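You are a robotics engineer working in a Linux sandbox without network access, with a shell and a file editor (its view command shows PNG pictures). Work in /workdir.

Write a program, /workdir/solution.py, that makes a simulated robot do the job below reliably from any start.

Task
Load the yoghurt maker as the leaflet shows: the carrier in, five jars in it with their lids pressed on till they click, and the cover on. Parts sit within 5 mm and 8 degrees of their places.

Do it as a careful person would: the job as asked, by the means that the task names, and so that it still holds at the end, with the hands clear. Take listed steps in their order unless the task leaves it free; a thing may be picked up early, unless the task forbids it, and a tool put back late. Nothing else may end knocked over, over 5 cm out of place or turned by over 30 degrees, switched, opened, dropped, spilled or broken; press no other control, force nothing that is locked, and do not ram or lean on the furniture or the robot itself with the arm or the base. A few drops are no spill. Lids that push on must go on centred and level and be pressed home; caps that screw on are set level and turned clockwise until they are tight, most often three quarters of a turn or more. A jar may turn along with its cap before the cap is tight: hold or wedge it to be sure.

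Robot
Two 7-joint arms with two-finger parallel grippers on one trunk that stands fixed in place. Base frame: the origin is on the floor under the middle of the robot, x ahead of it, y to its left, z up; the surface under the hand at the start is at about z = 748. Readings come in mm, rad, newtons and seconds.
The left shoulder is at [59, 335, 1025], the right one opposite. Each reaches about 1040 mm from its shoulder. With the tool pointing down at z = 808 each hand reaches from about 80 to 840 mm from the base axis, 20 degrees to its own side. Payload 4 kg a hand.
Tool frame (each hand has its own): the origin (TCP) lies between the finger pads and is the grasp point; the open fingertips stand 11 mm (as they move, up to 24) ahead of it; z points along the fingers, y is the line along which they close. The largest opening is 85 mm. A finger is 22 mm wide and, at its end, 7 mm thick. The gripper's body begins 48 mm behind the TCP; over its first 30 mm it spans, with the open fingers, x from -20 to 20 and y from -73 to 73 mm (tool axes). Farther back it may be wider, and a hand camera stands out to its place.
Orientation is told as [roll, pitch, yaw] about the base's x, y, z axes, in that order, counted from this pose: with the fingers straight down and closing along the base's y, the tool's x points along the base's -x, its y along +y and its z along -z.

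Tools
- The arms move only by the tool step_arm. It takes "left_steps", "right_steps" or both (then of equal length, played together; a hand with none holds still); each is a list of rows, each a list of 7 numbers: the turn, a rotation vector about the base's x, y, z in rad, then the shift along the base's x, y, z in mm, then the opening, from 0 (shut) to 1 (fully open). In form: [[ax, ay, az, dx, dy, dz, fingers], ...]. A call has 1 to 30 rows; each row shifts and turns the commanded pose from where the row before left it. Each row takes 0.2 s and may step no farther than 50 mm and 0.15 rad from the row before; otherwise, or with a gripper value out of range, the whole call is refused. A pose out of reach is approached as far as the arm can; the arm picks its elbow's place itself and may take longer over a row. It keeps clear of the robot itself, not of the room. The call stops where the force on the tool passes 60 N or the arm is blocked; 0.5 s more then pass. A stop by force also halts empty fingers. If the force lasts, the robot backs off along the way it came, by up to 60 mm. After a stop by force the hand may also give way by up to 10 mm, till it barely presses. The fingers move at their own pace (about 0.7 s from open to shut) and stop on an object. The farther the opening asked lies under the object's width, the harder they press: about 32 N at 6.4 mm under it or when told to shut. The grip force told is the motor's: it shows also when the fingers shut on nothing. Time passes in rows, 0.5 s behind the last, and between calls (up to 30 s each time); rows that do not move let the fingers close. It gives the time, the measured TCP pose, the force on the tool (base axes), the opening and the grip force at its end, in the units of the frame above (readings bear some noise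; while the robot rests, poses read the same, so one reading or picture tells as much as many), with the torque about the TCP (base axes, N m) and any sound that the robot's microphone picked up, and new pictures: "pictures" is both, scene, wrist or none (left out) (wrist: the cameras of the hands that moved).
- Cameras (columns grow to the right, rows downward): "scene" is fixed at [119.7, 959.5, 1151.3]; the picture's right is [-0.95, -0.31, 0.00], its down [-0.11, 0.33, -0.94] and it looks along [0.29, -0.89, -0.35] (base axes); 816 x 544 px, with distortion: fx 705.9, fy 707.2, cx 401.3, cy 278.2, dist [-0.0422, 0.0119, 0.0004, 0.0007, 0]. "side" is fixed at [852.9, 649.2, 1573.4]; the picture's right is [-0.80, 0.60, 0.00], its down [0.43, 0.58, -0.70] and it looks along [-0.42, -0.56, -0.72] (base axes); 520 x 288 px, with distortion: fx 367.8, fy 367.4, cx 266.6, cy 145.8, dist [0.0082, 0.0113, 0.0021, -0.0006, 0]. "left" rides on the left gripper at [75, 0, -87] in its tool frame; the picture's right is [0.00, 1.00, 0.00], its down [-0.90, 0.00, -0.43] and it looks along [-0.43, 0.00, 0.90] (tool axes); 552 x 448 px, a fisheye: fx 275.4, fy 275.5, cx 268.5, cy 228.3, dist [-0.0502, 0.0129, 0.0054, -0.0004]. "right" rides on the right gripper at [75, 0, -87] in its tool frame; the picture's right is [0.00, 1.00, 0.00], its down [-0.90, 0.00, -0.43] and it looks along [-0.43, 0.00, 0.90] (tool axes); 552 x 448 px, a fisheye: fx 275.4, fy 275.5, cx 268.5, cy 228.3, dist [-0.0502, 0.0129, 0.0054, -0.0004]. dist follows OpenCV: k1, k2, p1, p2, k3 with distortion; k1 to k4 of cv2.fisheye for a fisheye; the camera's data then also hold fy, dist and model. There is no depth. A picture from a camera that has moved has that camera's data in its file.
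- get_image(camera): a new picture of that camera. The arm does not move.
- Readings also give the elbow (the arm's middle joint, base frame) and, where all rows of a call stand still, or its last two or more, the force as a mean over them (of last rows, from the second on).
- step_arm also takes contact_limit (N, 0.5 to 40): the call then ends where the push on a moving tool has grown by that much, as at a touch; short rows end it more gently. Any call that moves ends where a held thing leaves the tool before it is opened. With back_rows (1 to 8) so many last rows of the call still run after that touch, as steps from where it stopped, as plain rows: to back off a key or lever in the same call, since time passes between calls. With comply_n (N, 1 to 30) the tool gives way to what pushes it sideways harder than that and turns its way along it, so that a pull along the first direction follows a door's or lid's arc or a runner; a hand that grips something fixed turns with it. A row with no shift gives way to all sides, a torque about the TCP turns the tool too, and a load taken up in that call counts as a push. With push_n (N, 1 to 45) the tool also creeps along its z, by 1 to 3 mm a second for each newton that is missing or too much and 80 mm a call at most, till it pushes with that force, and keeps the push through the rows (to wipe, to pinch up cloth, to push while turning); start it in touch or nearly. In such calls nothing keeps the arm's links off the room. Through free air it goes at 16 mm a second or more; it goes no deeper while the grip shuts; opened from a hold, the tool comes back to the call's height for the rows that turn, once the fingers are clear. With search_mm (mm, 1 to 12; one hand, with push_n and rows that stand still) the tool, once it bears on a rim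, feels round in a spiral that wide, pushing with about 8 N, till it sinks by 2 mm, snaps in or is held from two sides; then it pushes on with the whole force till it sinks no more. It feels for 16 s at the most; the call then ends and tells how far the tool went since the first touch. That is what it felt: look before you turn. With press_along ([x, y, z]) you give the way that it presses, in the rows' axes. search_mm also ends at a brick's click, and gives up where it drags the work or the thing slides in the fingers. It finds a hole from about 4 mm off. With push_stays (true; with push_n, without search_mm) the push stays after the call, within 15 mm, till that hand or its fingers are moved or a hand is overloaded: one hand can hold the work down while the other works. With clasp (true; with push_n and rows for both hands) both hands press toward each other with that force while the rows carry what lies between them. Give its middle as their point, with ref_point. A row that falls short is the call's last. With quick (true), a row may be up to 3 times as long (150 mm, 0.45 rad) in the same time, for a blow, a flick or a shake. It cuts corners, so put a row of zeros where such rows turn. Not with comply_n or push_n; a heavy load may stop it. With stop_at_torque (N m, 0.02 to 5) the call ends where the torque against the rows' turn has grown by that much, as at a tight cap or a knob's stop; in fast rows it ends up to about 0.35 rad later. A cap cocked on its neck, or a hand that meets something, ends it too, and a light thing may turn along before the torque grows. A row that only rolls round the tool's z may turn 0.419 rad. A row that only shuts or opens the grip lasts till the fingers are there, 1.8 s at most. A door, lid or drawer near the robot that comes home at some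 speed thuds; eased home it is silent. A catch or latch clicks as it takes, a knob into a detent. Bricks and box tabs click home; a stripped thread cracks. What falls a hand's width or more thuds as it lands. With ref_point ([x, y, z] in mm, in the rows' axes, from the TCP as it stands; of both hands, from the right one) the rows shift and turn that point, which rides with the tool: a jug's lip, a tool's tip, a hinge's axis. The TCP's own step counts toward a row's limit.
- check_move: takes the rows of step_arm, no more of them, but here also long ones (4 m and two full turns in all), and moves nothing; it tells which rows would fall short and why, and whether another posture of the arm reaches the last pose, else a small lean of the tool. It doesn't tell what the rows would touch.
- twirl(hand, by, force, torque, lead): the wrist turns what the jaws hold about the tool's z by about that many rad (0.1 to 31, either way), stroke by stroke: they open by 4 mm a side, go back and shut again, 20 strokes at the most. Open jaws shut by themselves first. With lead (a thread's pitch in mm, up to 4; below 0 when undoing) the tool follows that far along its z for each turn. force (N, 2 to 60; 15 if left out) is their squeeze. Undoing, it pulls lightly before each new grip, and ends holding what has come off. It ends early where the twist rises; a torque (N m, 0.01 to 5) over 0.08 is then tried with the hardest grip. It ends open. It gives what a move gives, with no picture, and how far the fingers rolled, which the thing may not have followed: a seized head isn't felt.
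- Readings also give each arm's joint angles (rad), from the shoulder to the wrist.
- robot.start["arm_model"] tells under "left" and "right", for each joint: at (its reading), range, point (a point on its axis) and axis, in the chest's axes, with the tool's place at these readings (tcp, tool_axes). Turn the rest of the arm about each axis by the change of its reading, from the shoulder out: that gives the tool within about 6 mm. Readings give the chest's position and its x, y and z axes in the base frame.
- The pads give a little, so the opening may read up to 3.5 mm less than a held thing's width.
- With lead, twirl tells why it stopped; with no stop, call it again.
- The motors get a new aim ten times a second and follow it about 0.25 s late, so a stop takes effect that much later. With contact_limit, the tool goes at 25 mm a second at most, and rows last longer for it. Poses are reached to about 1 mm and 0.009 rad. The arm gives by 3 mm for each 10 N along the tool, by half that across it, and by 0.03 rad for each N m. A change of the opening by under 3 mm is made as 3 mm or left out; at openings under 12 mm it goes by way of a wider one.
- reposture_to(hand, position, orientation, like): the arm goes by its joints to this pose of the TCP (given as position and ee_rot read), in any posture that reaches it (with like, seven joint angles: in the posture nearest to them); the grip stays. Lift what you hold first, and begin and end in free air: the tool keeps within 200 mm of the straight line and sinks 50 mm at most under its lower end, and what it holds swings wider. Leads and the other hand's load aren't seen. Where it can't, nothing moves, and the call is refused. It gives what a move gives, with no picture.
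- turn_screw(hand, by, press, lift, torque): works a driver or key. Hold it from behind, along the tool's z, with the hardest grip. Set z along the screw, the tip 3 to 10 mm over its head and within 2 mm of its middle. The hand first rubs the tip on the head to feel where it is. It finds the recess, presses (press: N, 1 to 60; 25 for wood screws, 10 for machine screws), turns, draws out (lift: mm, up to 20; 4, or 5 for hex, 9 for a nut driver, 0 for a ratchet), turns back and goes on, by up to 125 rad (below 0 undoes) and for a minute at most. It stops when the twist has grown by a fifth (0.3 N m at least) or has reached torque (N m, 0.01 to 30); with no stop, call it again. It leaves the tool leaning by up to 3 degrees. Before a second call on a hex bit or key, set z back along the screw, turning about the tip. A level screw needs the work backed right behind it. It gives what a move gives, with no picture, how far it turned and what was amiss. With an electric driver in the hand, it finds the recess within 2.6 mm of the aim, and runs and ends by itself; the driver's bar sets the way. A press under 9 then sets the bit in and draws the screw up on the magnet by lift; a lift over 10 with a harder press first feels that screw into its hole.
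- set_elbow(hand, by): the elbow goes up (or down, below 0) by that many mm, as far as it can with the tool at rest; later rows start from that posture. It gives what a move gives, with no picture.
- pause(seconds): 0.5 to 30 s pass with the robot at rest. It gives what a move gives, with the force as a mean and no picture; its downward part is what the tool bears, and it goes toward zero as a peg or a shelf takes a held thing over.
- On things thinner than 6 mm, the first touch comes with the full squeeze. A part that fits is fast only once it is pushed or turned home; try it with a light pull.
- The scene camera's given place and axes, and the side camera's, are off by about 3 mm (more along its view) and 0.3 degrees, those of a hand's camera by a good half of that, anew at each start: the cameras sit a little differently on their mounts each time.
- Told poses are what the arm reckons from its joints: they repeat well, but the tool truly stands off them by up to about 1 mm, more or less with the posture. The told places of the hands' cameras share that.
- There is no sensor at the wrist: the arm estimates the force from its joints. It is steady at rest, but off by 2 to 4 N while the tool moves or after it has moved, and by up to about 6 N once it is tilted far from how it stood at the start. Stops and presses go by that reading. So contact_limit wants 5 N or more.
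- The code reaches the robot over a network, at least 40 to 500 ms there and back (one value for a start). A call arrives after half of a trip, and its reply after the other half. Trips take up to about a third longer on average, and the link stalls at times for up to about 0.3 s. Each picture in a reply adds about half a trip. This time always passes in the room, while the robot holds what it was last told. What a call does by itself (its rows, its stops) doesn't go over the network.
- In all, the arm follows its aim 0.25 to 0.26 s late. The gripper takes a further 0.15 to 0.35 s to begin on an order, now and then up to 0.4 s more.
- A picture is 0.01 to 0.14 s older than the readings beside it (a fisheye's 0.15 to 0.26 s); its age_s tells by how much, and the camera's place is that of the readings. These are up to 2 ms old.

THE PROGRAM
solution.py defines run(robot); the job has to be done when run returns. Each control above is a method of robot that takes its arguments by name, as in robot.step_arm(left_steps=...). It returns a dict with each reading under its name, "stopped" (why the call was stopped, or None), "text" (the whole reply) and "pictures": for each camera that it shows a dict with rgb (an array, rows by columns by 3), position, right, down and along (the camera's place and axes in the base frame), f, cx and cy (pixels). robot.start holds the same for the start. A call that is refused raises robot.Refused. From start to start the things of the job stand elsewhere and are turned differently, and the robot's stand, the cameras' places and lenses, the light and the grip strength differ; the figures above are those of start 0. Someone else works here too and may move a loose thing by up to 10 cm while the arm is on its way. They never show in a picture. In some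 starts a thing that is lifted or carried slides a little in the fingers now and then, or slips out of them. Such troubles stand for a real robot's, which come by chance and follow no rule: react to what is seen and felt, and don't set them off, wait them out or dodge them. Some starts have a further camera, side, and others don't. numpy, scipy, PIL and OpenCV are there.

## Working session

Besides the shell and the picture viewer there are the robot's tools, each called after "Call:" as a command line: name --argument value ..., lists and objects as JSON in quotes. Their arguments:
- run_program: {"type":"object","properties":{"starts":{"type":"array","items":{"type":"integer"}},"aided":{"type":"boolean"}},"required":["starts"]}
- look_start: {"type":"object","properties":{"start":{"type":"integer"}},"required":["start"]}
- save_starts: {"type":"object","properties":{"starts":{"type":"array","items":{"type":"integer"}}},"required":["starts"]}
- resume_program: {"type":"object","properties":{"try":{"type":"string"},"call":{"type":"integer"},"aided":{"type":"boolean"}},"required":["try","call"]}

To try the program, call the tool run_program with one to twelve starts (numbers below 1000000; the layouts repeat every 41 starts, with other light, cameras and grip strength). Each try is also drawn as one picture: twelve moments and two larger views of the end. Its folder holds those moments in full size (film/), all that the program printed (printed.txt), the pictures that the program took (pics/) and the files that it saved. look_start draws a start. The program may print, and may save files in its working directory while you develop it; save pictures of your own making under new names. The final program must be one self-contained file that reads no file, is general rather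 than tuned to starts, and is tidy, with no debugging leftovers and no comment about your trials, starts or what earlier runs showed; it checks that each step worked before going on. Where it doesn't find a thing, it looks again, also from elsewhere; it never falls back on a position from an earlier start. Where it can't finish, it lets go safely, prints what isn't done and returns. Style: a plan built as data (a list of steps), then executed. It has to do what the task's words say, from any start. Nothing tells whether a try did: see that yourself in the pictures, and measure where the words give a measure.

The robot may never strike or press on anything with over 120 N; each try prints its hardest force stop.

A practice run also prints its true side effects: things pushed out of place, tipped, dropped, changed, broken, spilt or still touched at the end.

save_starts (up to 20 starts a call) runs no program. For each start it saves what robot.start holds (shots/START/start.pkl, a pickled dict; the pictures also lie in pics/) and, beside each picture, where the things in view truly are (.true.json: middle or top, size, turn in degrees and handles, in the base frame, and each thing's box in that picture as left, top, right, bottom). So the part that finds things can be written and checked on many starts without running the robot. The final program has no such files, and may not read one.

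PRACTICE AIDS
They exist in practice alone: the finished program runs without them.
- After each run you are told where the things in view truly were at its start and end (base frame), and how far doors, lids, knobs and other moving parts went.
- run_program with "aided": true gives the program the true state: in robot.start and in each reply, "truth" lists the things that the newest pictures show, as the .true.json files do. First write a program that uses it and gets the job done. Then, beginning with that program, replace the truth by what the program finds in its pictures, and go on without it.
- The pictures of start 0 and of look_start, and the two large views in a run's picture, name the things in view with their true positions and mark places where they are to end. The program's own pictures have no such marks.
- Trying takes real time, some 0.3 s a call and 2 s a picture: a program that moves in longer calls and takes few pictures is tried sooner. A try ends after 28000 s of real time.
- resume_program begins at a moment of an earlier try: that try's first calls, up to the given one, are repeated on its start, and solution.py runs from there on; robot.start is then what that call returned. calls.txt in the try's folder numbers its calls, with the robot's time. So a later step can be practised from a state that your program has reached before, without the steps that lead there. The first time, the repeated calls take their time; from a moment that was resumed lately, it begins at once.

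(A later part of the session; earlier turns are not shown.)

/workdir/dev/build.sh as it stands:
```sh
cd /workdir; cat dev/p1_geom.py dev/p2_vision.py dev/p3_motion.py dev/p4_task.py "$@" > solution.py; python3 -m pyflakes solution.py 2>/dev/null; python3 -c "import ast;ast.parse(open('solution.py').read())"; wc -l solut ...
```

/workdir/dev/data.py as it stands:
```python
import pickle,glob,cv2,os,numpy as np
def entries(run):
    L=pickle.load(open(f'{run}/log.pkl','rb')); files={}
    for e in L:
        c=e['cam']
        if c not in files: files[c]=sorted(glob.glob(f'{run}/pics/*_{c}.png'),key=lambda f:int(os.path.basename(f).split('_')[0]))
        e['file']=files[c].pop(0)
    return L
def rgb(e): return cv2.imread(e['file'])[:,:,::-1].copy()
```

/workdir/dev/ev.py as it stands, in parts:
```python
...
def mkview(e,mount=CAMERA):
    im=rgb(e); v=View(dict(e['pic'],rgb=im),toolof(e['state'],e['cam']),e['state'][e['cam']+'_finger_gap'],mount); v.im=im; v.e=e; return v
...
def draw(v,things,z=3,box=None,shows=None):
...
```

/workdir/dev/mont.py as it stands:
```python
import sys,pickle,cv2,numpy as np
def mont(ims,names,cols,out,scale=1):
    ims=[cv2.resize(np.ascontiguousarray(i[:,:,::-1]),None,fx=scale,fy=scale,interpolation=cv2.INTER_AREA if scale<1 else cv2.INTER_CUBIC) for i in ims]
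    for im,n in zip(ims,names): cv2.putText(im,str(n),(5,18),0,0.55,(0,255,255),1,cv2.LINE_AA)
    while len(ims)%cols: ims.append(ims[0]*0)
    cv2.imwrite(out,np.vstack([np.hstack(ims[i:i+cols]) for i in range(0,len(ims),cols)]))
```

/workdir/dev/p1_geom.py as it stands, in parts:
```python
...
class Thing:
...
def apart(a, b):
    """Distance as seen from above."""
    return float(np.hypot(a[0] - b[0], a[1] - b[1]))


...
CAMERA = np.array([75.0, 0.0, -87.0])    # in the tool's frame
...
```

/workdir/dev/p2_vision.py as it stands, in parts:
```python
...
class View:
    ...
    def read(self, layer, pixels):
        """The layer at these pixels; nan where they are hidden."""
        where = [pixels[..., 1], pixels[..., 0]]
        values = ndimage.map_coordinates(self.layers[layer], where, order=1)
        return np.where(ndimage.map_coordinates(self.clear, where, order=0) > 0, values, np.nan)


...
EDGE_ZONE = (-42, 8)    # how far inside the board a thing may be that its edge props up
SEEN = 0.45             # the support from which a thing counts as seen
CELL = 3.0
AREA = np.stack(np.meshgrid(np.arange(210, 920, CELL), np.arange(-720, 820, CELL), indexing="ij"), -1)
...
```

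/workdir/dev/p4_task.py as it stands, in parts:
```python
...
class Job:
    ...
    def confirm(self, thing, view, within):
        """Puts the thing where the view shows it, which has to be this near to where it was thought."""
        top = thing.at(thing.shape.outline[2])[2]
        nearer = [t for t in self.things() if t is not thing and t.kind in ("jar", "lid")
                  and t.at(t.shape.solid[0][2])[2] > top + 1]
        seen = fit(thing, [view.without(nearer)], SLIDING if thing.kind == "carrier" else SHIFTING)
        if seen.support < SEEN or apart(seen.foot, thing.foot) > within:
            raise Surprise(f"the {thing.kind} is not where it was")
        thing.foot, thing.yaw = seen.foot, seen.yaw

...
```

Call:
run_program --starts '[26]' --aided true

```text
start 26: the program ran to its end; ended at 300 s after 170 calls; force stops 0; side effects: none; picture: runs/009_start26/film.png
truly, at the start (base frame, mm): yoghurt maker base middle [605.0, 37.0, 789.0], turned -92.0 degrees; jar carrier middle [610.0, -279.0, 785.0], turned 0.0 degrees; yoghurt jar middle [432.0, 419.0, 794.0], turned -14.0 degrees; yoghurt jar middle [432.0, 338.0, 794.0], turned 23.0 degrees; yoghurt jar middle [422.0, 218.0, 794.0], turned -89.0 degrees; yoghurt jar middle [423.0, 135.0, 794.0], turned -89.0 degrees; yoghurt jar middle [424.0, 52.0, 794.0], turned -89.0 degrees; maker cover middle [593.0, 279.0, 801.0], turned -89.0 degrees; yoghurt lid middle [394.0, -31.0, 767.0], turned 145.0 degrees; yoghurt lid middle [427.0, -113.0, 767.0], turned -89.0 degrees; yoghurt lid middle [399.0, -189.0, 767.0], turned 87.0 degrees; yoghurt lid middle [429.0, -279.0, 767.0], turned -89.0 degrees; yoghurt lid middle [402.0, -448.0, 755.0], turned -39.0 degrees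; bamboo board middle [547.0, 13.0, 754.0], turned -89.0 degrees
truly, at the end (base frame, mm): yoghurt maker base middle [605.0, 37.0, 789.0], turned -92.0 degrees; jar carrier middle [604.0, 36.0, 827.0], turned 51.0 degrees; yoghurt jar middle [432.0, 419.0, 794.0], turned -14.0 degrees; yoghurt jar middle [432.0, 338.0, 794.0], turned 23.0 degrees; yoghurt jar middle [422.0, 218.0, 794.0], turned -89.0 degrees; yoghurt jar middle [423.0, 135.0, 794.0], turned -89.0 degrees; yoghurt jar middle [424.0, 52.0, 794.0], turned -89.0 degrees; maker cover middle [593.0, 279.0, 801.0], turned -89.0 degrees; yoghurt lid middle [394.0, -31.0, 767.0], turned 145.0 degrees; yoghurt lid middle [427.0, -113.0, 767.0], turned -89.0 degrees; yoghurt lid middle [399.0, -189.0, 767.0], turned 87.0 degrees; yoghurt lid middle [429.0, -279.0, 767.0], turned -89.0 degrees; yoghurt lid middle [402.0, -448.0, 755.0], turned -39.0 degrees
solution.py:527: RuntimeWarning: All-NaN slice encountered
  return np.nanmedian(np.append(pale, np.nan))
jar 1 in: the jar is not where it was
jar 1 in: the jar is not where it was
jar 1 in: the jar is not where it was
jar 1 in: the jar is not where it was
jar 1 in: the jar is not where it was
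Not done: jar 1 in; jar 2 in; jar 3 in; jar 4 in; jar 5 in; lid 1 pressed on; lid 2 pressed on; lid 3 pressed on; lid 4 pressed on; lid 5 pressed on; cover on
```

```bash
cd /workdir && head -75 runs/009_start26/dev.txt | cut -c1-200; wc -l dev/p*.py
```

```text
 free_hands
    #1 t8 repo l n0  [399.9 560.4 1039.5] F[-2 -1 1] gap 85.2 q[-0.7 0.3 -0.1 1.6 0.0 1.3 0.0]  
    #2 t16 repo r n0  [400.3 -560.1 1039.8] F[2 1 0] gap 85.2 q[-0.6 0.3 -0.0 1.6 0.0 1.3 0.0]  
    #3 t18 step l n7  [380.2 449.3 1040.1] F[-2 -0 0] gap 85.2 q[-0.6 0.0 -0.2 1.9 -0.1 1.1 0.4]  
    #5 t21 step l n9  [380.1 130.2 1040.6] F[-2 0 0] gap 85.2 q[0.0 0.2 -0.7 1.8 0.2 1.2 -0.8]  
    #7 t23 step l n6  [600.4 130.5 1039.4] F[-3 1 -1] gap 85.2 q[0.1 0.6 -0.6 1.1 0.4 1.4 -0.6]  
    #9 t26 step l n9  [599.7 450.1 1040.7] F[-0 -1 -1] gap 85.2 q[-0.6 0.6 -0.6 1.2 0.3 1.3 0.0]  
    #11 t28 repo l n0  [399.5 560.6 1039.9] F[2 -0 -0] gap 85.2 q[-0.6 0.3 -0.0 1.6 0.0 1.3 0.0]  
    #12 t30 step r n7  [379.4 -449.3 1040.3] F[1 1 -0] gap 85.2 q[-0.5 0.0 -0.1 1.9 -0.1 1.1 0.4]  
    #14 t33 step r n9  [380.2 -130.2 1040.2] F[1 1 -0] gap 85.2 q[0.1 0.1 -0.6 1.8 0.2 1.2 -0.8]  
    #16 t36 step r n6  [600.8 -130.4 1039.4] F[-1 1 1] gap 85.2 q[0.1 0.6 -0.6 1.1 0.4 1.4 -0.6]  
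    #18 t38 step r n9  [599.5 -451.0 1040.8] F[-1 3 0] gap 85.2 q[-0.6 0.6 -0.6 1.2 0.3 1.3 0.0]  
  stock carrier [610 -279 760] s0.80 err [0.0 -0.4 0.0] tilt 0/0 yaw -0.4
  stock cover [593 278 760] s0.78 err [0.1 -1.3 -0.5] tilt 0/0
  stock jar [432 418 760] s0.74 err [-0.2 -0.8 0.0] tilt 0/0
  stock jar [423 134 760] s0.66 err [-0.1 -1.3 0.0] tilt 0/0
  stock jar [422 217 760] s0.66 err [-0.2 -1.4 0.0] tilt 0/0
  stock jar [432 337 760] s0.64 err [-0.2 -1.5 0.0] tilt 0/0
  stock jar [424 50 760] s0.56 err [-0.3 -1.7 0.0] tilt 0/0
  stock lid [429 -280 760] s0.83 err [0.1 -0.6 0.5] tilt 0/0
  stock lid [400 -189 760] s0.83 err [0.7 0.1 0.5] tilt 0/0
  stock lid [395 -31 760] s0.82 err [1.4 -0.2 0.5] tilt 0/0
  stock lid [427 -115 760] s0.77 err [-0.2 -1.8 0.5] tilt 0/0
  stock lid [403 -448 748] s0.71 err [1.0 -0.4 0.5] tilt 0/0
  stock base [605 37 760] s0.80 err [-0.5 -0.1 0.0] tilt 0/0 yaw -179.4
STEP find the base's label #19
    #20 t46 step r n16  [336.6 110.8 896.8] F[-2 0 0] gap 85.2 q[0.6 0.6 -0.7 1.7 0.7 0.8 -0.8]  
  label err [-0.5 -0.1 0.0] tilt 0/0 yaw 0.0
STEP carrier in #21
    #22 t48 step r n7  [575.8 4.1 889.8] F[0 0 -2] gap 85.2 q[0.1 0.8 -0.7 1.5 0.6 0.8 -0.2]  
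  fit confirm<load base pic13 s0.58 moved [-0.3 -0.6 0.0] err [-0.8 -0.7 0.0] tilt 0/0 yaw 0.0
 take carrier right lean 18 take -6 give 46 merit 14.6 from [610 -279 760] to [605 37 802]
    #24 t51 step r n8  [607.3 -279.7 906.4] F[0 3 -2] gap 85.2 q[-0.2 0.6 -0.5 1.7 0.5 0.7 -0.7]  
  fit confirm<take carrier pic14 s0.77 moved [0.0 0.9 0.0] err [0.0 0.5 0.0] tilt 0/0 yaw -0.3
    #26 t53 step r n1  [607.5 -279.2 906.7] F[0 3 -1] gap 36.0 q[-0.2 0.6 -0.5 1.7 0.5 0.7 -0.7]  
    #27 t54 step r n2  [607.6 -278.4 906.5] F[0 3 -2] gap 36.0 q[-0.2 0.6 -0.5 1.7 0.5 0.7 -0.7]  
    #28 t58 step r n20 {'contact_limit': 10} [608.0 -277.6 810.2] F[1 2 1] gap 36.0 q[-0.1 0.7 -0.3 1.8 0.7 0.4 -0.8]  
  fit confirm<take carrier pic15 s0.63 moved [0.5 -0.2 0.0] err [0.5 0.3 0.0] tilt 0/0 yaw -0.0
    #30 t60 step r n2  [607.9 -278.7 809.5] F[0 1 -0] gap 36.0 q[-0.1 0.7 -0.3 1.8 0.7 0.4 -0.8]  
    #31 t61 step r n1  [607.8 -278.6 809.5] F[0 2 -0] gap 19.6 q[-0.1 0.7 -0.3 1.8 0.7 0.4 -0.8]  
    #32 t63 step r n5  [607.9 -279.1 925.5] F[0 2 -2] gap 19.6 q[-0.2 0.5 -0.5 1.7 0.5 0.7 -0.6]  
 seat
    #33 t66 step r n12  [602.2 34.9 925.6] F[-2 2 -2] gap 19.6 q[0.2 0.8 -0.8 1.3 0.6 0.9 -0.2]  
  inhand pic16 carrier err [0.0 0.9 0.1] tilt 0/0 yaw 1.0
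    #35 t69 step r n10 {'contact_limit': 10} [602.8 33.6 879.5] F[-0 0 -2] gap 19.6 q[0.2 0.9 -0.7 1.3 0.7 0.8 -0.2]  
    #36 t70 step r n2  [602.1 33.7 879.7] F[-0 1 -1] gap 19.6 q[0.2 0.9 -0.7 1.3 0.7 0.8 -0.2]  
    #37 t74 step r n18 {'contact_limit': 7} [603.1 34.9 851.4] F[-0 2 1] gap 19.6 q[0.2 0.9 -0.7 1.4 0.7 0.8 -0.2] stopped in row 18 (right hand): CONTACT 
    #38 t76 step r n4 {'contact_limit': 7} [602.1 33.8 851.6] F[-0 2 -0] gap 19.6 q[0.2 0.9 -0.7 1.4 0.7 0.8 -0.2] stopped in row 4 (right hand): CONTACT 
  let go at [604.1 35.9 802.1]
    #39 t77 step r n1  [602.2 33.8 851.6] F[0 2 -1] gap 28.3 q[0.2 0.9 -0.7 1.4 0.7 0.8 -0.2]  
    #40 t79 step r n3  [602.4 34.0 902.3] F[-0 1 -0] gap 28.3 q[0.2 0.8 -0.7 1.3 0.6 0.9 -0.2]  
    #41 t81 step r n1  [602.2 33.9 901.6] F[0 1 -0] gap 85.2 q[0.2 0.8 -0.7 1.3 0.6 0.9 -0.2]  
    #42 t82 step r n2  [574.5 3.9 889.4] F[-1 -0 1] gap 85.2 q[0.1 0.8 -0.7 1.5 0.6 0.8 -0.2]  
  fit confirm<load carrier pic17 s0.70 moved [-0.7 -1.1 0.0] err [-0.5 -0.9 0.0] tilt 0/0 yaw 0.4
STEP jar 1 in #43
    #44 t86 repo r n0  [399.7 -560.2 1040.0] F[-0 2 1] gap 85.2 q[-0.6 0.3 -0.1 1.6 0.0 1.3 0.0]  
    #45 t89 step l n14  [615.8 51.8 888.7] F[-2 -1 0] gap 85.2 q[0.5 0.8 -0.1 1.3 0.4 0.9 -1.2]  
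  fit confirm<load carrier pic18 s0.78 moved [0.1 -0.6 0.0] err [-0.4 -1.5 0.0] tilt 0/0 yaw 0.3
 take jar left lean 18 take -70 give 22 merit 14.4 from [424 50 760] to [655 69 782]
    #47 t93 step l n13  [423.6 50.9 903.8] F[0 -0 -0] gap 85.2 q[-0.1 0.6 -0.9 1.9 0.5 0.6 0.2]  
  fit confirm<take jar pic19 s0.68 moved [0.0 2.3 0.0] err [-0.3 0.6 0.0] tilt 0/0
    #49 t94 step l n1  [423.8 50.8 903.7] F[0 -0 0] gap 70.3 q[-0.1 0.6 -0.9 1.9 0.5 0.6 0.2]  
    #50 t95 step l n2  [423.7 53.1 902.9] F[-3 -1 -1] gap 70.3 q[-0.1 0.6 -0.9 1.9 0.5 0.6 0.2]  
    #51 t100 step l n17 {'contact_limit': 10} [422.5 53.2 820.6] F[-2 1 1] gap 70.3 q[0.0 0.7 -0.7 2.0 0.6 0.4 0.1]  
  fit confirm<take jar pic20 s0.45 moved [0.2 -0.5 0.0] err [-0.1 0.0 0.0] tilt 0/0
  !! take: the jar is not where it was
 free_hands
    #53 t101 step l n3  [423.5 52.8 895.9] F[-4 -1 -1] gap 70.3 q[-0.1 0.6 -0.9 2.0 0.5 0.6 0.2]  
    #54 t104 repo l n0  [399.7 560.1 1040.3] F[0 -1 -1] gap 70.3 q[-0.6 0.3 -0.0 1.6 0.0 1.3 0.0]  
    #55 t106 step l n1  [399.9 559.9 1040.2] F[0 -1 -1] gap 85.2 q[-0.6 0.3 -0.0 1.6 0.0 1.3 0.0]  
    #56 t108 step l n7  [380.1 449.7 1040.4] F[-1 0 -3] gap 85.2 q[-0.6 0.0 -0.2 1.9 -0.1 1.1 0.4]  
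    #58 t111 step l n9  [379.7 129.8 1039.4] F[-2 -0 -0] gap 85.2 q[0.0 0.1 -0.7 1.8 0.2 1.2 -0.8]  
    #60 t113 step l n6  [600.3 130.3 1039.2] F[-1 0 -0] gap 85.2 q[0.1 0.6 -0.6 1.1 0.4 1.4 -0.6]  
    #62 t116 step l n9  [600.9 450.0 1040.4] F[-2 -2 0] gap 85.2 q[-0.5 0.6 -0.6 1.2 0.3 1.3 0.0]  
    #64 t119 repo l n0  [399.8 560.1 1040.3] F[-1 -1 -2] gap 85.2 q[-0.6 0.3 -0.0 1.6 0.0 1.3 0.0]  
  231 dev/p1_geom.py
  374 dev/p2_vision.py
  151 dev/p3_motion.py
  368 dev/p4_task.py
   18 dev/prof.py
 1142 total
```

```bash
cd /workdir && cat > dev/show.py <<'E'
from ev import *
def view_of(e): return mkview(e,e['mount'] if e['mount'] is not None else CAMERA)
def things_of(e): return [Thing(**d) for d in e['things']]+([Thing(**e['load'])] if e['load'] else [])
if __name__=='__main__':
    run=sys.argv[1]; E=entries(run if '/' in run else 'runs/'+run); ims=[]; names=[]
    for i in map(int,sys.argv[2:]):
        e=E[i]; v=view_of(e); z=2 if len(sys.argv)<7 else 1
        im=draw(v,[t for t in things_of(e) if apart(t.middle,v.eye)<200] if not os.environ.get('PLAIN') else [],z=z)
        if not os.environ.get('PLAIN'):
            c,_=cv2.findContours(cv2.resize(v.clear,None,fx=z,fy=z),cv2.RETR_LIST,cv2.CHAIN_APPROX_NONE); cv2.drawContours(im,c,-1,(255,0,0),1)
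        ims.append(im); names.append(f"{i} {e['note'][-40:]}")
    mont(ims,names,2 if len(ims)<5 else 3,'v/s.png',0.75 if z==2 and len(ims)>1 else 1)
E
python3 dev/show.py 009_start26 13 16 19 20
```

```text
(no output)
```

View /workdir/v/s.png

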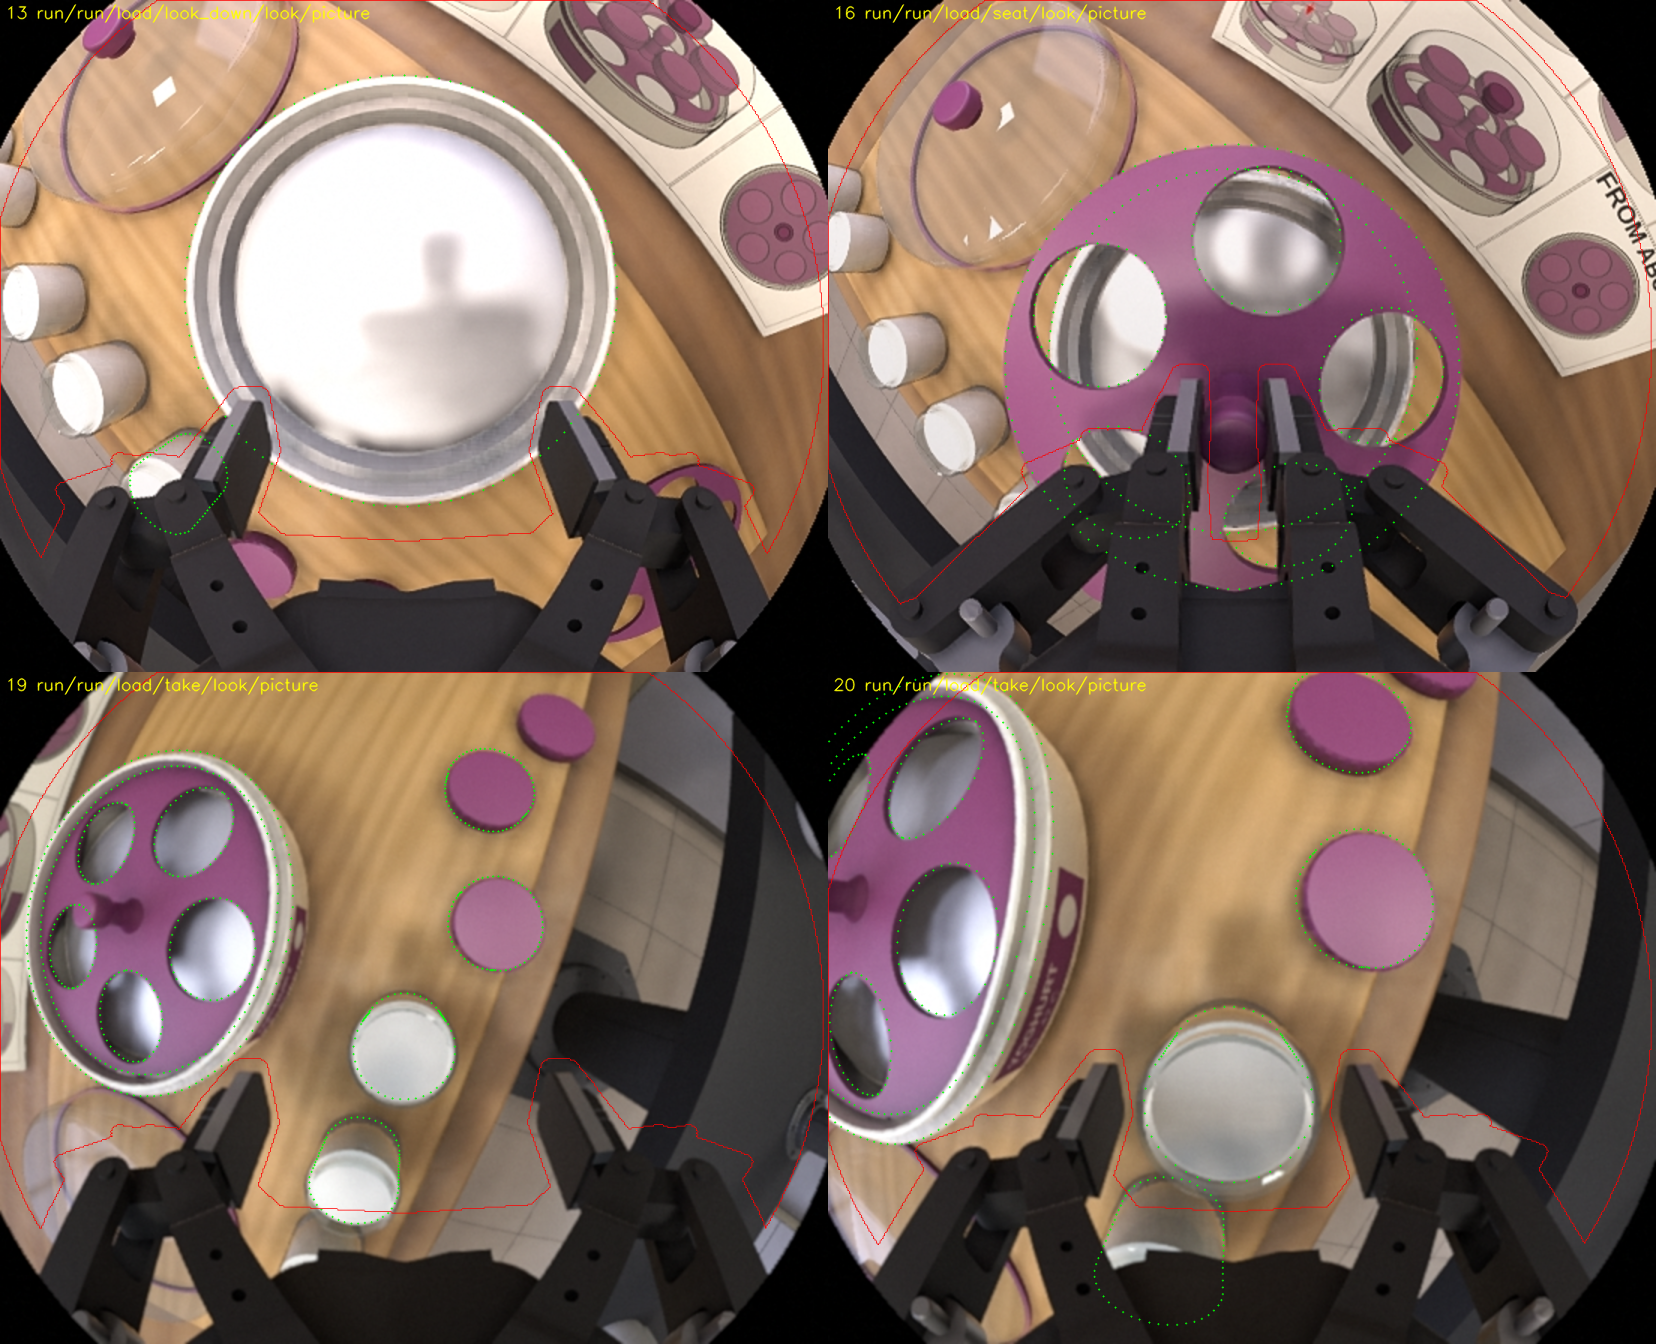

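```bash
cd /workdir && python3 - <<'E'
p='/workdir/dev/p4_task.py'; s=open(p).read()
s=s.replace('''        if seen.support < SEEN or apart(seen.foot, thing.foot) > within:''','''        if seen.support < SEEN_AGAIN or apart(seen.foot, thing.foot) > within:''')
open(p,'w').write(s)
p='/workdir/dev/p2_vision.py'; s=open(p).read()
s=s.replace('''SEEN = 0.45             # the support from which a thing counts as seen
''','''SEEN, SEEN_AGAIN = 0.45, 0.25   # the support from which a thing counts as found, or as still there
''')
s=s.replace('''        return np.nanmedian(np.append(pale, np.nan))
''','''        pale = np.ravel(pale)[np.isfinite(np.ravel(pale))]
        return np.median(pale) if len(pale) else np.nan
''')
open(p,'w').write(s)
E
sh dev/build.sh dev/dbg.py
```

```text
1203 solution.py
```

Call:
run_program --starts '[26,0,9,44]' --aided true

```text
start 26: the program ran to its end; ended at 629 s after 354 calls; force stops 0; side effects: none; picture: runs/010_start26/film.png
truly, at the start (base frame, mm): yoghurt maker base middle [605.0, 37.0, 789.0], turned -92.0 degrees; jar carrier middle [610.0, -279.0, 785.0], turned 0.0 degrees; yoghurt jar middle [432.0, 419.0, 794.0], turned -14.0 degrees; yoghurt jar middle [432.0, 338.0, 794.0], turned 23.0 degrees; yoghurt jar middle [422.0, 218.0, 794.0], turned -89.0 degrees; yoghurt jar middle [423.0, 135.0, 794.0], turned -89.0 degrees; yoghurt jar middle [424.0, 52.0, 794.0], turned -89.0 degrees; maker cover middle [593.0, 279.0, 801.0], turned -89.0 degrees; yoghurt lid middle [394.0, -31.0, 767.0], turned 145.0 degrees; yoghurt lid middle [427.0, -113.0, 767.0], turned -89.0 degrees; yoghurt lid middle [399.0, -189.0, 767.0], turned 87.0 degrees; yoghurt lid middle [429.0, -279.0, 767.0],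 turned -89.0 degrees; yoghurt lid middle [402.0, -448.0, 755.0], turned -39.0 degrees; bamboo board middle [547.0, 13.0, 754.0], turned -89.0 degrees
truly, at the end (base frame, mm): yoghurt maker base middle [605.0, 37.0, 789.0], turned -92.0 degrees; jar carrier middle [605.0, 36.0, 827.0], turned 52.0 degrees; yoghurt jar middle [654.0, -2.0, 816.0], turned -29.0 degrees; yoghurt jar middle [544.0, 38.0, 816.0], turned -41.0 degrees; yoghurt jar middle [583.0, -21.0, 816.0], turned -92.0 degrees; yoghurt jar middle [588.0, 95.0, 816.0], turned -81.0 degrees; yoghurt jar middle [655.0, 70.0, 816.0], turned 3.0 degrees; maker cover middle [604.0, 37.0, 851.0], turned -104.0 degrees; yoghurt lid middle [654.0, -2.0, 848.0], turned 60.0 degrees; yoghurt lid middle [588.0, 95.0, 848.0], turned -151.0 degrees; yoghurt lid middle [655.0, 70.0, 848.0], turned -180.0 degrees; yoghurt lid middle [583.0, -21.0, 848.0], turned -103.0 degrees; yoghurt lid middle [544.0, 39.0, 849.0], turned -41.0 degrees

start 0: the program ran to its end; ended at 497 s after 237 calls; force stops 0; side effects: none; picture: runs/010_start0/film.png
truly, at the start (base frame, mm): yoghurt maker base middle [547.0, 69.0, 789.0], turned -89.0 degrees; jar carrier middle [556.0, -185.0, 785.0], turned -89.0 degrees; yoghurt jar middle [326.0, 375.0, 794.0], turned -3.0 degrees; yoghurt jar middle [372.0, 288.0, 794.0], turned -12.0 degrees; yoghurt jar middle [374.0, 515.0, 787.0], turned 178.0 degrees; yoghurt jar middle [373.0, 190.0, 794.0], turned -89.0 degrees; yoghurt jar middle [375.0, 107.0, 794.0], turned -89.0 degrees; maker cover middle [543.0, 334.0, 801.0], turned -89.0 degrees; yoghurt lid middle [376.0, 25.0, 767.0], turned -89.0 degrees; yoghurt lid middle [331.0, -51.0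, 767.0], turned 92.0 degrees; yoghurt lid middle [342.0, -138.0, 767.0], turned -1.0 degrees; yoghurt lid middle [379.0, -224.0, 767.0], turned -89.0 degrees; yoghurt lid middle [346.0, -370.0, 762.0], turned 38.0 degrees; bamboo board middle [497.0, 69.0, 754.0], turned -89.0 degrees; yoghurt maker leaflet middle [832.0, -18.0, 881.0], turned -84.0 degrees
truly, at the end (base frame, mm): yoghurt maker base middle [547.0, 69.0, 789.0], turned -89.0 degrees; jar carrier middle [546.0, 68.0, 827.0], turned -88.0 degrees; yoghurt jar middle [326.0, 375.0, 794.0], turned -3.0 degrees; yoghurt jar middle [595.0, 105.0, 816.0], turned -15.0 degrees; yoghurt jar middle [374.0, 515.0, 787.0], turned 178.0 degrees; yoghurt jar middle [597.0, 34.0, 816.0], turned -170.0 degrees; yoghurt jar middle [528.0, 8.0, 816.0], turned -89.0 degrees; maker cover middle [543.0, 334.0, 801.0], turned -89.0 degrees; yoghurt lid middle [376.0, 25.0, 767.0], turned -89.0 degrees; yoghurt lid middle [331.0, -51.0, 767.0], turned 92.0 degrees; yoghurt lid middle [342.0, -138.0, 767.0], turned -1.0 degrees; yoghurt lid middle [379.0, -224.0, 767.0], turned -89.0 degrees; yoghurt lid middle [346.0, -370.0, 762.0], turned 38.0 degrees
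jar 4 in: the arm does not get there
jar 4 in: the arm does not get there
jar 4 in: the arm does not get there
jar 4 in: the arm does not get there
jar 4 in: the arm does not get there
Not done: jar 4 in; jar 5 in; lid 1 pressed on; lid 2 pressed on; lid 3 pressed on; lid 4 pressed on; lid 5 pressed on; cover on

start 9: the program ran to its end; ended at 771 s after 453 calls; force stops 0; side effects: none; picture: runs/010_start9/film.png
truly, at the start (base frame, mm): yoghurt maker base middle [740.0, 90.0, 789.0], turned -90.0 degrees; jar carrier middle [759.0, -190.0, 785.0], turned -92.0 degrees; yoghurt jar middle [630.0, 569.0, 774.0], turned 3.0 degrees; yoghurt jar middle [574.0, 319.0, 794.0], turned 3.0 degrees; yoghurt jar middle [537.0, 552.0, 782.0], turned -76.0 degrees; yoghurt jar middle [590.0, 222.0, 794.0], turned 98.0 degrees; yoghurt jar middle [568.0, 130.0, 794.0], turned -90.0 degrees; maker cover middle [740.0, 355.0, 801.0], turned -90.0 degrees; yoghurt lid middle [568.0, 48.0, 767.0], turned -90.0 degrees; yoghurt lid middle [568.0, -35.0, 767.0], turned -90.0 degrees; yoghurt lid middle [568.0, -118.0, 767.0], turned -90.0 degrees; yoghurt lid middle [528.0, -281.0, 767.0], turned -96.0 degrees; yoghurt lid middle [628.0, -337.0, 765.0], turned 10.0 degrees; bamboo board middle [690.0, 90.0, 754.0], turned -90.0 degrees
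truly, at the end (base frame, mm): yoghurt maker base middle [740.0, 90.0, 789.0], turned -90.0 degrees; jar carrier middle [740.0, 92.0, 827.0], turned -89.0 degrees; yoghurt jar middle [679.0, 92.0, 816.0], turned -91.0 degrees; yoghurt jar middle [721.0, 33.0, 816.0], turned 12.0 degrees; yoghurt jar middle [722.0, 151.0, 816.0], turned 164.0 degrees; yoghurt jar middle [789.0, 130.0, 816.0], turned 49.0 degrees; yoghurt jar middle [790.0, 57.0, 816.0], turned -101.0 degrees; maker cover middle [740.0, 91.0, 851.0], turned -112.0 degrees; yoghurt lid middle [789.0, 130.0, 848.0], turned -114.0 degrees; yoghurt lid middle [721.0, 33.0, 848.0], turned -52.0 degrees; yoghurt lid middle [790.0, 57.0, 848.0], turned -77.0 degrees; yoghurt lid middle [722.0, 151.0, 848.0], turned -10.0 degrees; yoghurt lid middle [679.0, 92.0, 848.0], turned 86.0 degrees
lid 2 pressed on: the arm does not get there

start 44: the program ran to its end; ended at 735 s after 437 calls; force stops 0; side effects: none; picture: runs/010_start44/film.png
truly, at the start (base frame, mm): yoghurt maker base middle [670.0, 11.0, 789.0], turned 89.0 degrees; jar carrier middle [645.0, -215.0, 785.0], turned -90.0 degrees; yoghurt jar middle [494.0, 502.0, 782.0], turned 64.0 degrees; yoghurt jar middle [429.0, 355.0, 794.0], turned 35.0 degrees; yoghurt jar middle [520.0, 367.0, 794.0], turned 98.0 degrees; yoghurt jar middle [443.0, 170.0, 794.0], turned -173.0 degrees; yoghurt jar middle [664.0, 211.0, 794.0], turned 7.0 degrees; maker cover middle [683.0, 382.0, 801.0], turned -4.0 degrees; yoghurt lid middle [483.0, 254.0, 767.0], turned 13.0 degrees; yoghurt lid middle [468.0, -85.0, 767.0], turned -90.0 degrees; yoghurt lid middle [567.0, -388.0, 765.0], turned -167.0 degrees; yoghurt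 lid middle [436.0, -415.0, 755.0], turned 175.0 degrees; yoghurt lid middle [459.0, -279.0, 767.0], turned -150.0 degrees; bamboo board middle [590.0, 40.0, 754.0], turned -90.0 degrees
truly, at the end (base frame, mm): yoghurt maker base middle [669.0, 10.0, 789.0], turned 89.0 degrees; jar carrier middle [668.0, 9.0, 827.0], turned -56.0 degrees; yoghurt jar middle [729.0, 6.0, 816.0], turned 51.0 degrees; yoghurt jar middle [618.0, -26.0, 816.0], turned -2.0 degrees; yoghurt jar middle [619.0, 49.0, 816.0], turned 45.0 degrees; yoghurt jar middle [690.0, 68.0, 816.0], turned 173.0 degrees; yoghurt jar middle [686.0, -51.0, 816.0], turned 51.0 degrees; maker cover middle [669.0, 11.0, 851.0], turned -28.0 degrees; yoghurt lid middle [686.0, -51.0, 848.0], turned 47.0 degrees; yoghurt lid middle [690.0, 68.0, 848.0], turned -67.0 degrees; yoghurt lid middle [618.0, -26.0, 848.0], turned -88.0 degrees; yoghurt lid middle [619.0, 49.0, 848.0], turned -42.0 degrees; yoghurt lid middle [729.0, 6.0, 848.0], turned -42.0 degrees
```

```bash
cd /workdir; grep -n -B9 -m1 '!!' runs/010_start0/dev.txt | cut -c1-220; echo; grep -n -B9 -m1 '!!' runs/010_start9/dev.txt | cut -c1-220; echo; grep -v '^    #' runs/010_start9/dev.txt | grep -v stock | cut -c1-150 | head -120
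```

```text
133-STEP jar 4 in #109
134-    #110 t216 repo r n0  [399.7 -559.9 1040.3] F[-0 1 -2] gap 85.2 q[-0.6 0.3 -0.0 1.6 0.0 1.3 0.0]  
135-    #111 t219 step l n9  [332.2 411.0 904.5] F[2 1 1] gap 85.2 q[-0.3 0.2 0.0 2.2 -0.0 0.8 -1.4]  
136-    #113 t222 step l n7  [384.7 319.7 905.7] F[1 1 -0] gap 85.2 q[-0.1 0.2 -0.2 2.1 0.1 0.8 -0.9]  
137-    #115 t227 step l n20  [331.5 340.9 905.6] F[1 1 1] gap 85.2 q[-0.7 0.2 -0.7 2.2 0.2 0.8 1.5]  
138-    #117 t233 repo l n0  [400.0 560.2 1040.4] F[1 2 1] gap 85.2 q[-0.6 0.3 -0.1 1.6 0.0 1.3 0.0]  
139-    #118 t238 step r n23  [205.9 338.5 893.2] F[-0 -2 -2] gap 85.2 q[1.1 0.9 -0.7 1.3 1.2 1.0 -1.4]  
140-    #119 t239 step r n2  [205.9 338.4 894.0] F[-0 -2 -2] gap 85.2 q[1.1 0.9 -0.7 1.3 1.2 1.0 -1.4]  
141-    #120 t240 step r n2  [205.9 338.4 893.8] F[-0 -2 -2] gap 85.2 q[1.1 0.9 -0.7 1.3 1.2 1.0 -1.4]  
142:  !! examine: the arm does not get there


 free_hands
STEP find the base's label #19
  label err [-0.8 1.4 0.0] tilt 0/0 yaw 1.0
STEP carrier in #21
  fit confirm<load base pic13 s0.85 moved [-0.1 -0.7 0.0] err [-0.9 0.7 0.0] tilt 0/0 yaw 1.0
 take carrier right lean 32 take 22 give 25 merit 14.3 from [760 -188 760] to [739 91 802]
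  fit confirm<take carrier pic14 s0.82 moved [-0.5 -0.9 0.0] err [0.1 1.3 0.0] tilt 0/0 yaw -0.1
  fit confirm<take carrier pic15 s0.64 moved [0.2 -0.4 0.0] err [0.3 0.9 0.0] tilt 0/0 yaw -0.4
 seat
  inhand pic16 carrier err [0.4 -0.3 -0.3] tilt 0/0 yaw -0.5
  let go at [740.6 91.3 802.1]
  fit confirm<load carrier pic17 s0.68 moved [1.0 0.7 0.0] err [0.1 0.4 0.0] tilt 0/0 yaw -0.1
STEP jar 1 in #43
  fit confirm<load carrier pic18 s0.81 moved [-1.1 1.4 0.0] err [-0.9 1.8 0.0] tilt 0/0 yaw -0.2
 take jar left lean 32 take -13 give -23 merit 14.4 from [567 132 760] to [791 56 782]
  fit confirm<take jar pic19 s0.88 moved [-0.2 -0.0 0.0] err [-1.3 1.7 0.0] tilt 0/0
  fit confirm<take jar pic20 s0.51 moved [0.3 -0.4 0.0] err [-1.0 1.4 0.0] tilt 0/0
 seat
  inhand pic21 jar err [-0.2 0.8 1.5] tilt 0/1
  let go at [790.9 57.4 784.4]
  fit confirm<load jar pic22 s0.80 moved [0.9 0.6 0.0] err [-0.4 1.6 0.0] tilt 0/0
STEP jar 2 in #66
  fit confirm<load carrier pic23 s0.62 moved [0.0 -0.1 0.0] err [-0.9 1.6 0.0] tilt 0/0 yaw -0.1
 take jar left lean 26 take 2 give -47 merit 3.8 from [589 224 760] to [789 130 782]
  fit confirm<take jar pic24 s0.77 moved [-0.2 -0.5 0.0] err [-1.1 1.5 0.0] tilt 0/0
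  fit confirm<take jar pic25 s0.56 moved [0.5 -0.1 0.0] err [-0.6 1.4 0.0] tilt 0/0
 seat
  inhand pic26 jar err [-0.6 0.4 -0.5] tilt 1/1
  let go at [789.4 130.0 781.8]
  fit confirm<load jar pic27 s0.85 moved [-0.1 1.3 0.0] err [-1.4 1.1 0.0] tilt 0/0
STEP jar 3 in #89
  fit confirm<load carrier pic28 s0.63 moved [1.1 -0.7 0.0] err [0.2 0.9 0.0] tilt 0/0 yaw -0.1
 take jar right lean 38 take 52 give 61 merit 14.3 from [572 320 760] to [721 33 782]
  fit confirm<take jar pic29 s0.85 moved [1.7 -0.6 0.0] err [-0.3 0.3 0.0] tilt 0/0
  fit confirm<take jar pic30 s0.48 moved [-0.5 -0.3 0.0] err [-0.8 0.0 0.0] tilt 0/0
 seat
  inhand pic31 jar err [-0.4 -0.5 -0.3] tilt 1/1
  let go at [722.3 33.2 782.0]
  fit confirm<load jar pic32 s0.64 moved [-0.2 0.6 0.0] err [-0.2 -0.8 0.0] tilt 0/0
STEP jar 4 in #112
  examined jar [0.00 0.00 1.00] err [-1.8 0.7 0.0] tilt 0/0
 take jar left lean 18 take 24 give 12 merit 14.7 from [535 553 748] to [570 453 760]
  fit confirm<take jar pic37 s0.80 moved [-0.7 -0.4 0.0] err [-2.5 0.3 0.0] tilt 0/0
  fit confirm<take jar pic38 s0.70 moved [0.9 -0.1 0.0] err [-1.6 0.2 0.0] tilt 0/0
 set_down
  let go at [570.6 453.4 760.1]
  fit confirm<load carrier pic39 s0.68 moved [-0.8 0.8 0.0] err [-0.7 0.7 0.0] tilt 0/0 yaw -0.3
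 take jar left lean 38 take 48 give -59 merit 13.4 from [571 453 760] to [720 151 782]
  fit confirm<take jar pic40 s0.86 moved [0.1 0.1 0.0] err [-1.4 0.5 0.0] tilt 0/0
  fit confirm<take jar pic41 s0.49 moved [0.4 0.1 0.0] err [-1.0 0.6 0.0] tilt 0/0
 seat
  inhand pic42 jar err [-0.3 0.2 -0.7] tilt 0/0
  let go at [720.5 151.7 781.0]
  fit confirm<load jar pic43 s0.85 moved [0.5 0.5 0.0] err [-1.1 2.0 0.0] tilt 0/0
STEP jar 5 in #159
  examined jar [-0.05 1.00 0.00] err [-2.0 0.2 1.0] tilt 90/90
 take jar left lean 62 take 69 give -24 merit 14.4 from [630 535 775] to [610 453 760]
  fit confirm<take jar pic48 s0.70 moved [0.9 0.5 0.0] err [-1.1 0.6 1.0] tilt 90/90
  fit confirm<take jar pic49 s0.79 moved [-1.1 0.8 0.0] err [-2.2 1.4 1.0] tilt 90/90
 set_down
  let go at [611.2 453.3 760.1]
  fit confirm<load carrier pic50 s0.52 moved [0.0 -2.7 0.0] err [-0.7 -2.0 0.0] tilt 0/0 yaw -4.0
 take jar left lean 38 take -8 give 1 merit 9.2 from [611 453 760] to [677 92 782]
  fit confirm<take jar pic51 s0.91 moved [-0.1 0.2 0.0] err [-1.9 0.5 0.0] tilt 0/0
  fit confirm<take jar pic52 s0.61 moved [0.5 0.4 0.0] err [-1.4 0.8 0.0] tilt 0/0
 seat
  inhand pic53 jar err [-1.3 1.4 0.6] tilt 1/0
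  let go at [677.6 93.0 782.4]
  fit confirm<load jar pic54 s0.83 moved [-0.3 -0.3 0.0] err [-0.8 1.9 0.0] tilt 0/0
STEP lid 1 pressed on #205
  fit confirm<load jar pic55 s0.73 moved [-0.2 0.0 0.0] err [-0.5 1.6 0.0] tilt 0/0
 take lid left lean 26 take -48 give -35 merit 8.7 from [568 -115 760] to [791 58 841]
  fit confirm<take lid pic56 s0.74 moved [0.2 -0.2 0.0] err [-0.1 2.5 0.5] tilt 0/0
  fit confirm<take lid pic57 s0.73 moved [-0.7 -1.1 0.0] err [-0.8 1.4 0.5] tilt 0/0
 seat
  inhand pic58 lid err [-1.0 0.3 0.4] tilt 0/1
  let go at [790.1 56.9 841.6]
  fit confirm<load lid pic59 s0.42 moved [-0.7 0.0 0.0] err [-1.2 1.6 -0.5] tilt 0/0
 press
STEP lid 2 pressed on #234
 free_hands
STEP lid 2 pressed on #256
  fit confirm<load jar pic68 s0.76 moved [0.2 -1.3 0.0] err [-0.9 0.7 0.0] tilt 0/0
 take lid left lean 32 take -36 give -59 merit 12.1 from [567 50 760] to [789 132 841]
  fit confirm<take lid pic69 s0.75 moved [0.1 1.3 0.0] err [-0.6 3.7 0.5] tilt 0/0
  fit confirm<take lid pic70 s0.80 moved [0.3 -1.4 0.0] err [-0.3 2.3 0.5] tilt 0/0
 seat
  inhand pic71 lid err [-0.3 0.9 -0.1] tilt 0/0
  let go at [789.3 130.2 840.8]
  fit confirm<load lid pic72 s0.36 moved [0.8 1.1 0.0] err [-0.1 1.8 -0.5] tilt 0/0
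 press
STEP lid 3 pressed on #287
  fit confirm<load jar pic73 s0.59 moved [-0.4 -1.0 0.0] err [-0.3 -0.8 0.0] tilt 0/0
 take lid right lean 38 take 23 give 61 merit 12.4 from [568 -33 760] to [722 34 841]
  fit confirm<take lid pic74 s0.81 moved [0.8 -1.3 0.0] err [0.5 0.9 0.5] tilt 0/0
  fit confirm<take lid pic75 s0.76 moved [-0.5 -0.1 0.0] err [-0.1 0.8 0.5] tilt 0/0
 seat
  inhand pic76 lid err [0.5 0.6 0.3] tilt 0/0
  let go at [721.9 33.0 841.6]
  fit confirm<load lid pic77 s0.44 moved [0.2 0.5 0.0] err [-0.1 0.7 -0.5] tilt 0/0
 press
STEP lid 4 pressed on #317
  examined lid [0.00 0.00 1.00] err [0.1 1.3 0.5] tilt 0/0
 take lid right lean 18 take -12 give 12 merit 14.5 from [528 -280 760] to [571 -267 760]
  fit confirm<take lid pic82 s0.83 moved [0.3 0.3 0.0] err [0.4 1.6 0.5] tilt 0/0
  fit confirm<take lid pic83 s0.76 moved [-0.7 -0.3 0.0] err [-0.2 1.3 0.5] tilt 0/0
 set_down
  let go at [571.0 -266.7 760.0]
  fit confirm<load jar pic84 s0.70 moved [0.3 -1.0 0.0] err [-0.4 2.0 0.0] tilt 0/0
 take lid left lean 32 take -48 give 13 merit 12.2 from [571 -267 760] to [720 153 841]
  fit confirm<take lid pic85 s0.73 moved [1.4 2.5 0.0] err [0.4 1.8 0.5] tilt 0/0
  fit confirm<take lid pic86 s0.79 moved [-0.7 -0.5 0.0] err [-0.3 1.3 0.5] tilt 0/0
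 seat
  inhand pic87 lid err [-1.6 0.5 0.1] tilt 0/0
  let go at [720.5 151.6 841.9]
  fit confirm<load lid pic88 s0.36 moved [0.9 0.5 0.0] err [-0.5 1.4 -0.5] tilt 0/0
 press
STEP lid 5 pressed on #373
  examined lid [0.02 -0.31 0.95] err [-0.6 2.3 -1.1] tilt 18/21
 take lid right lean 18 take -14 give 12 merit 14.7 from [627 -333 757] to [611 -267 760]
```

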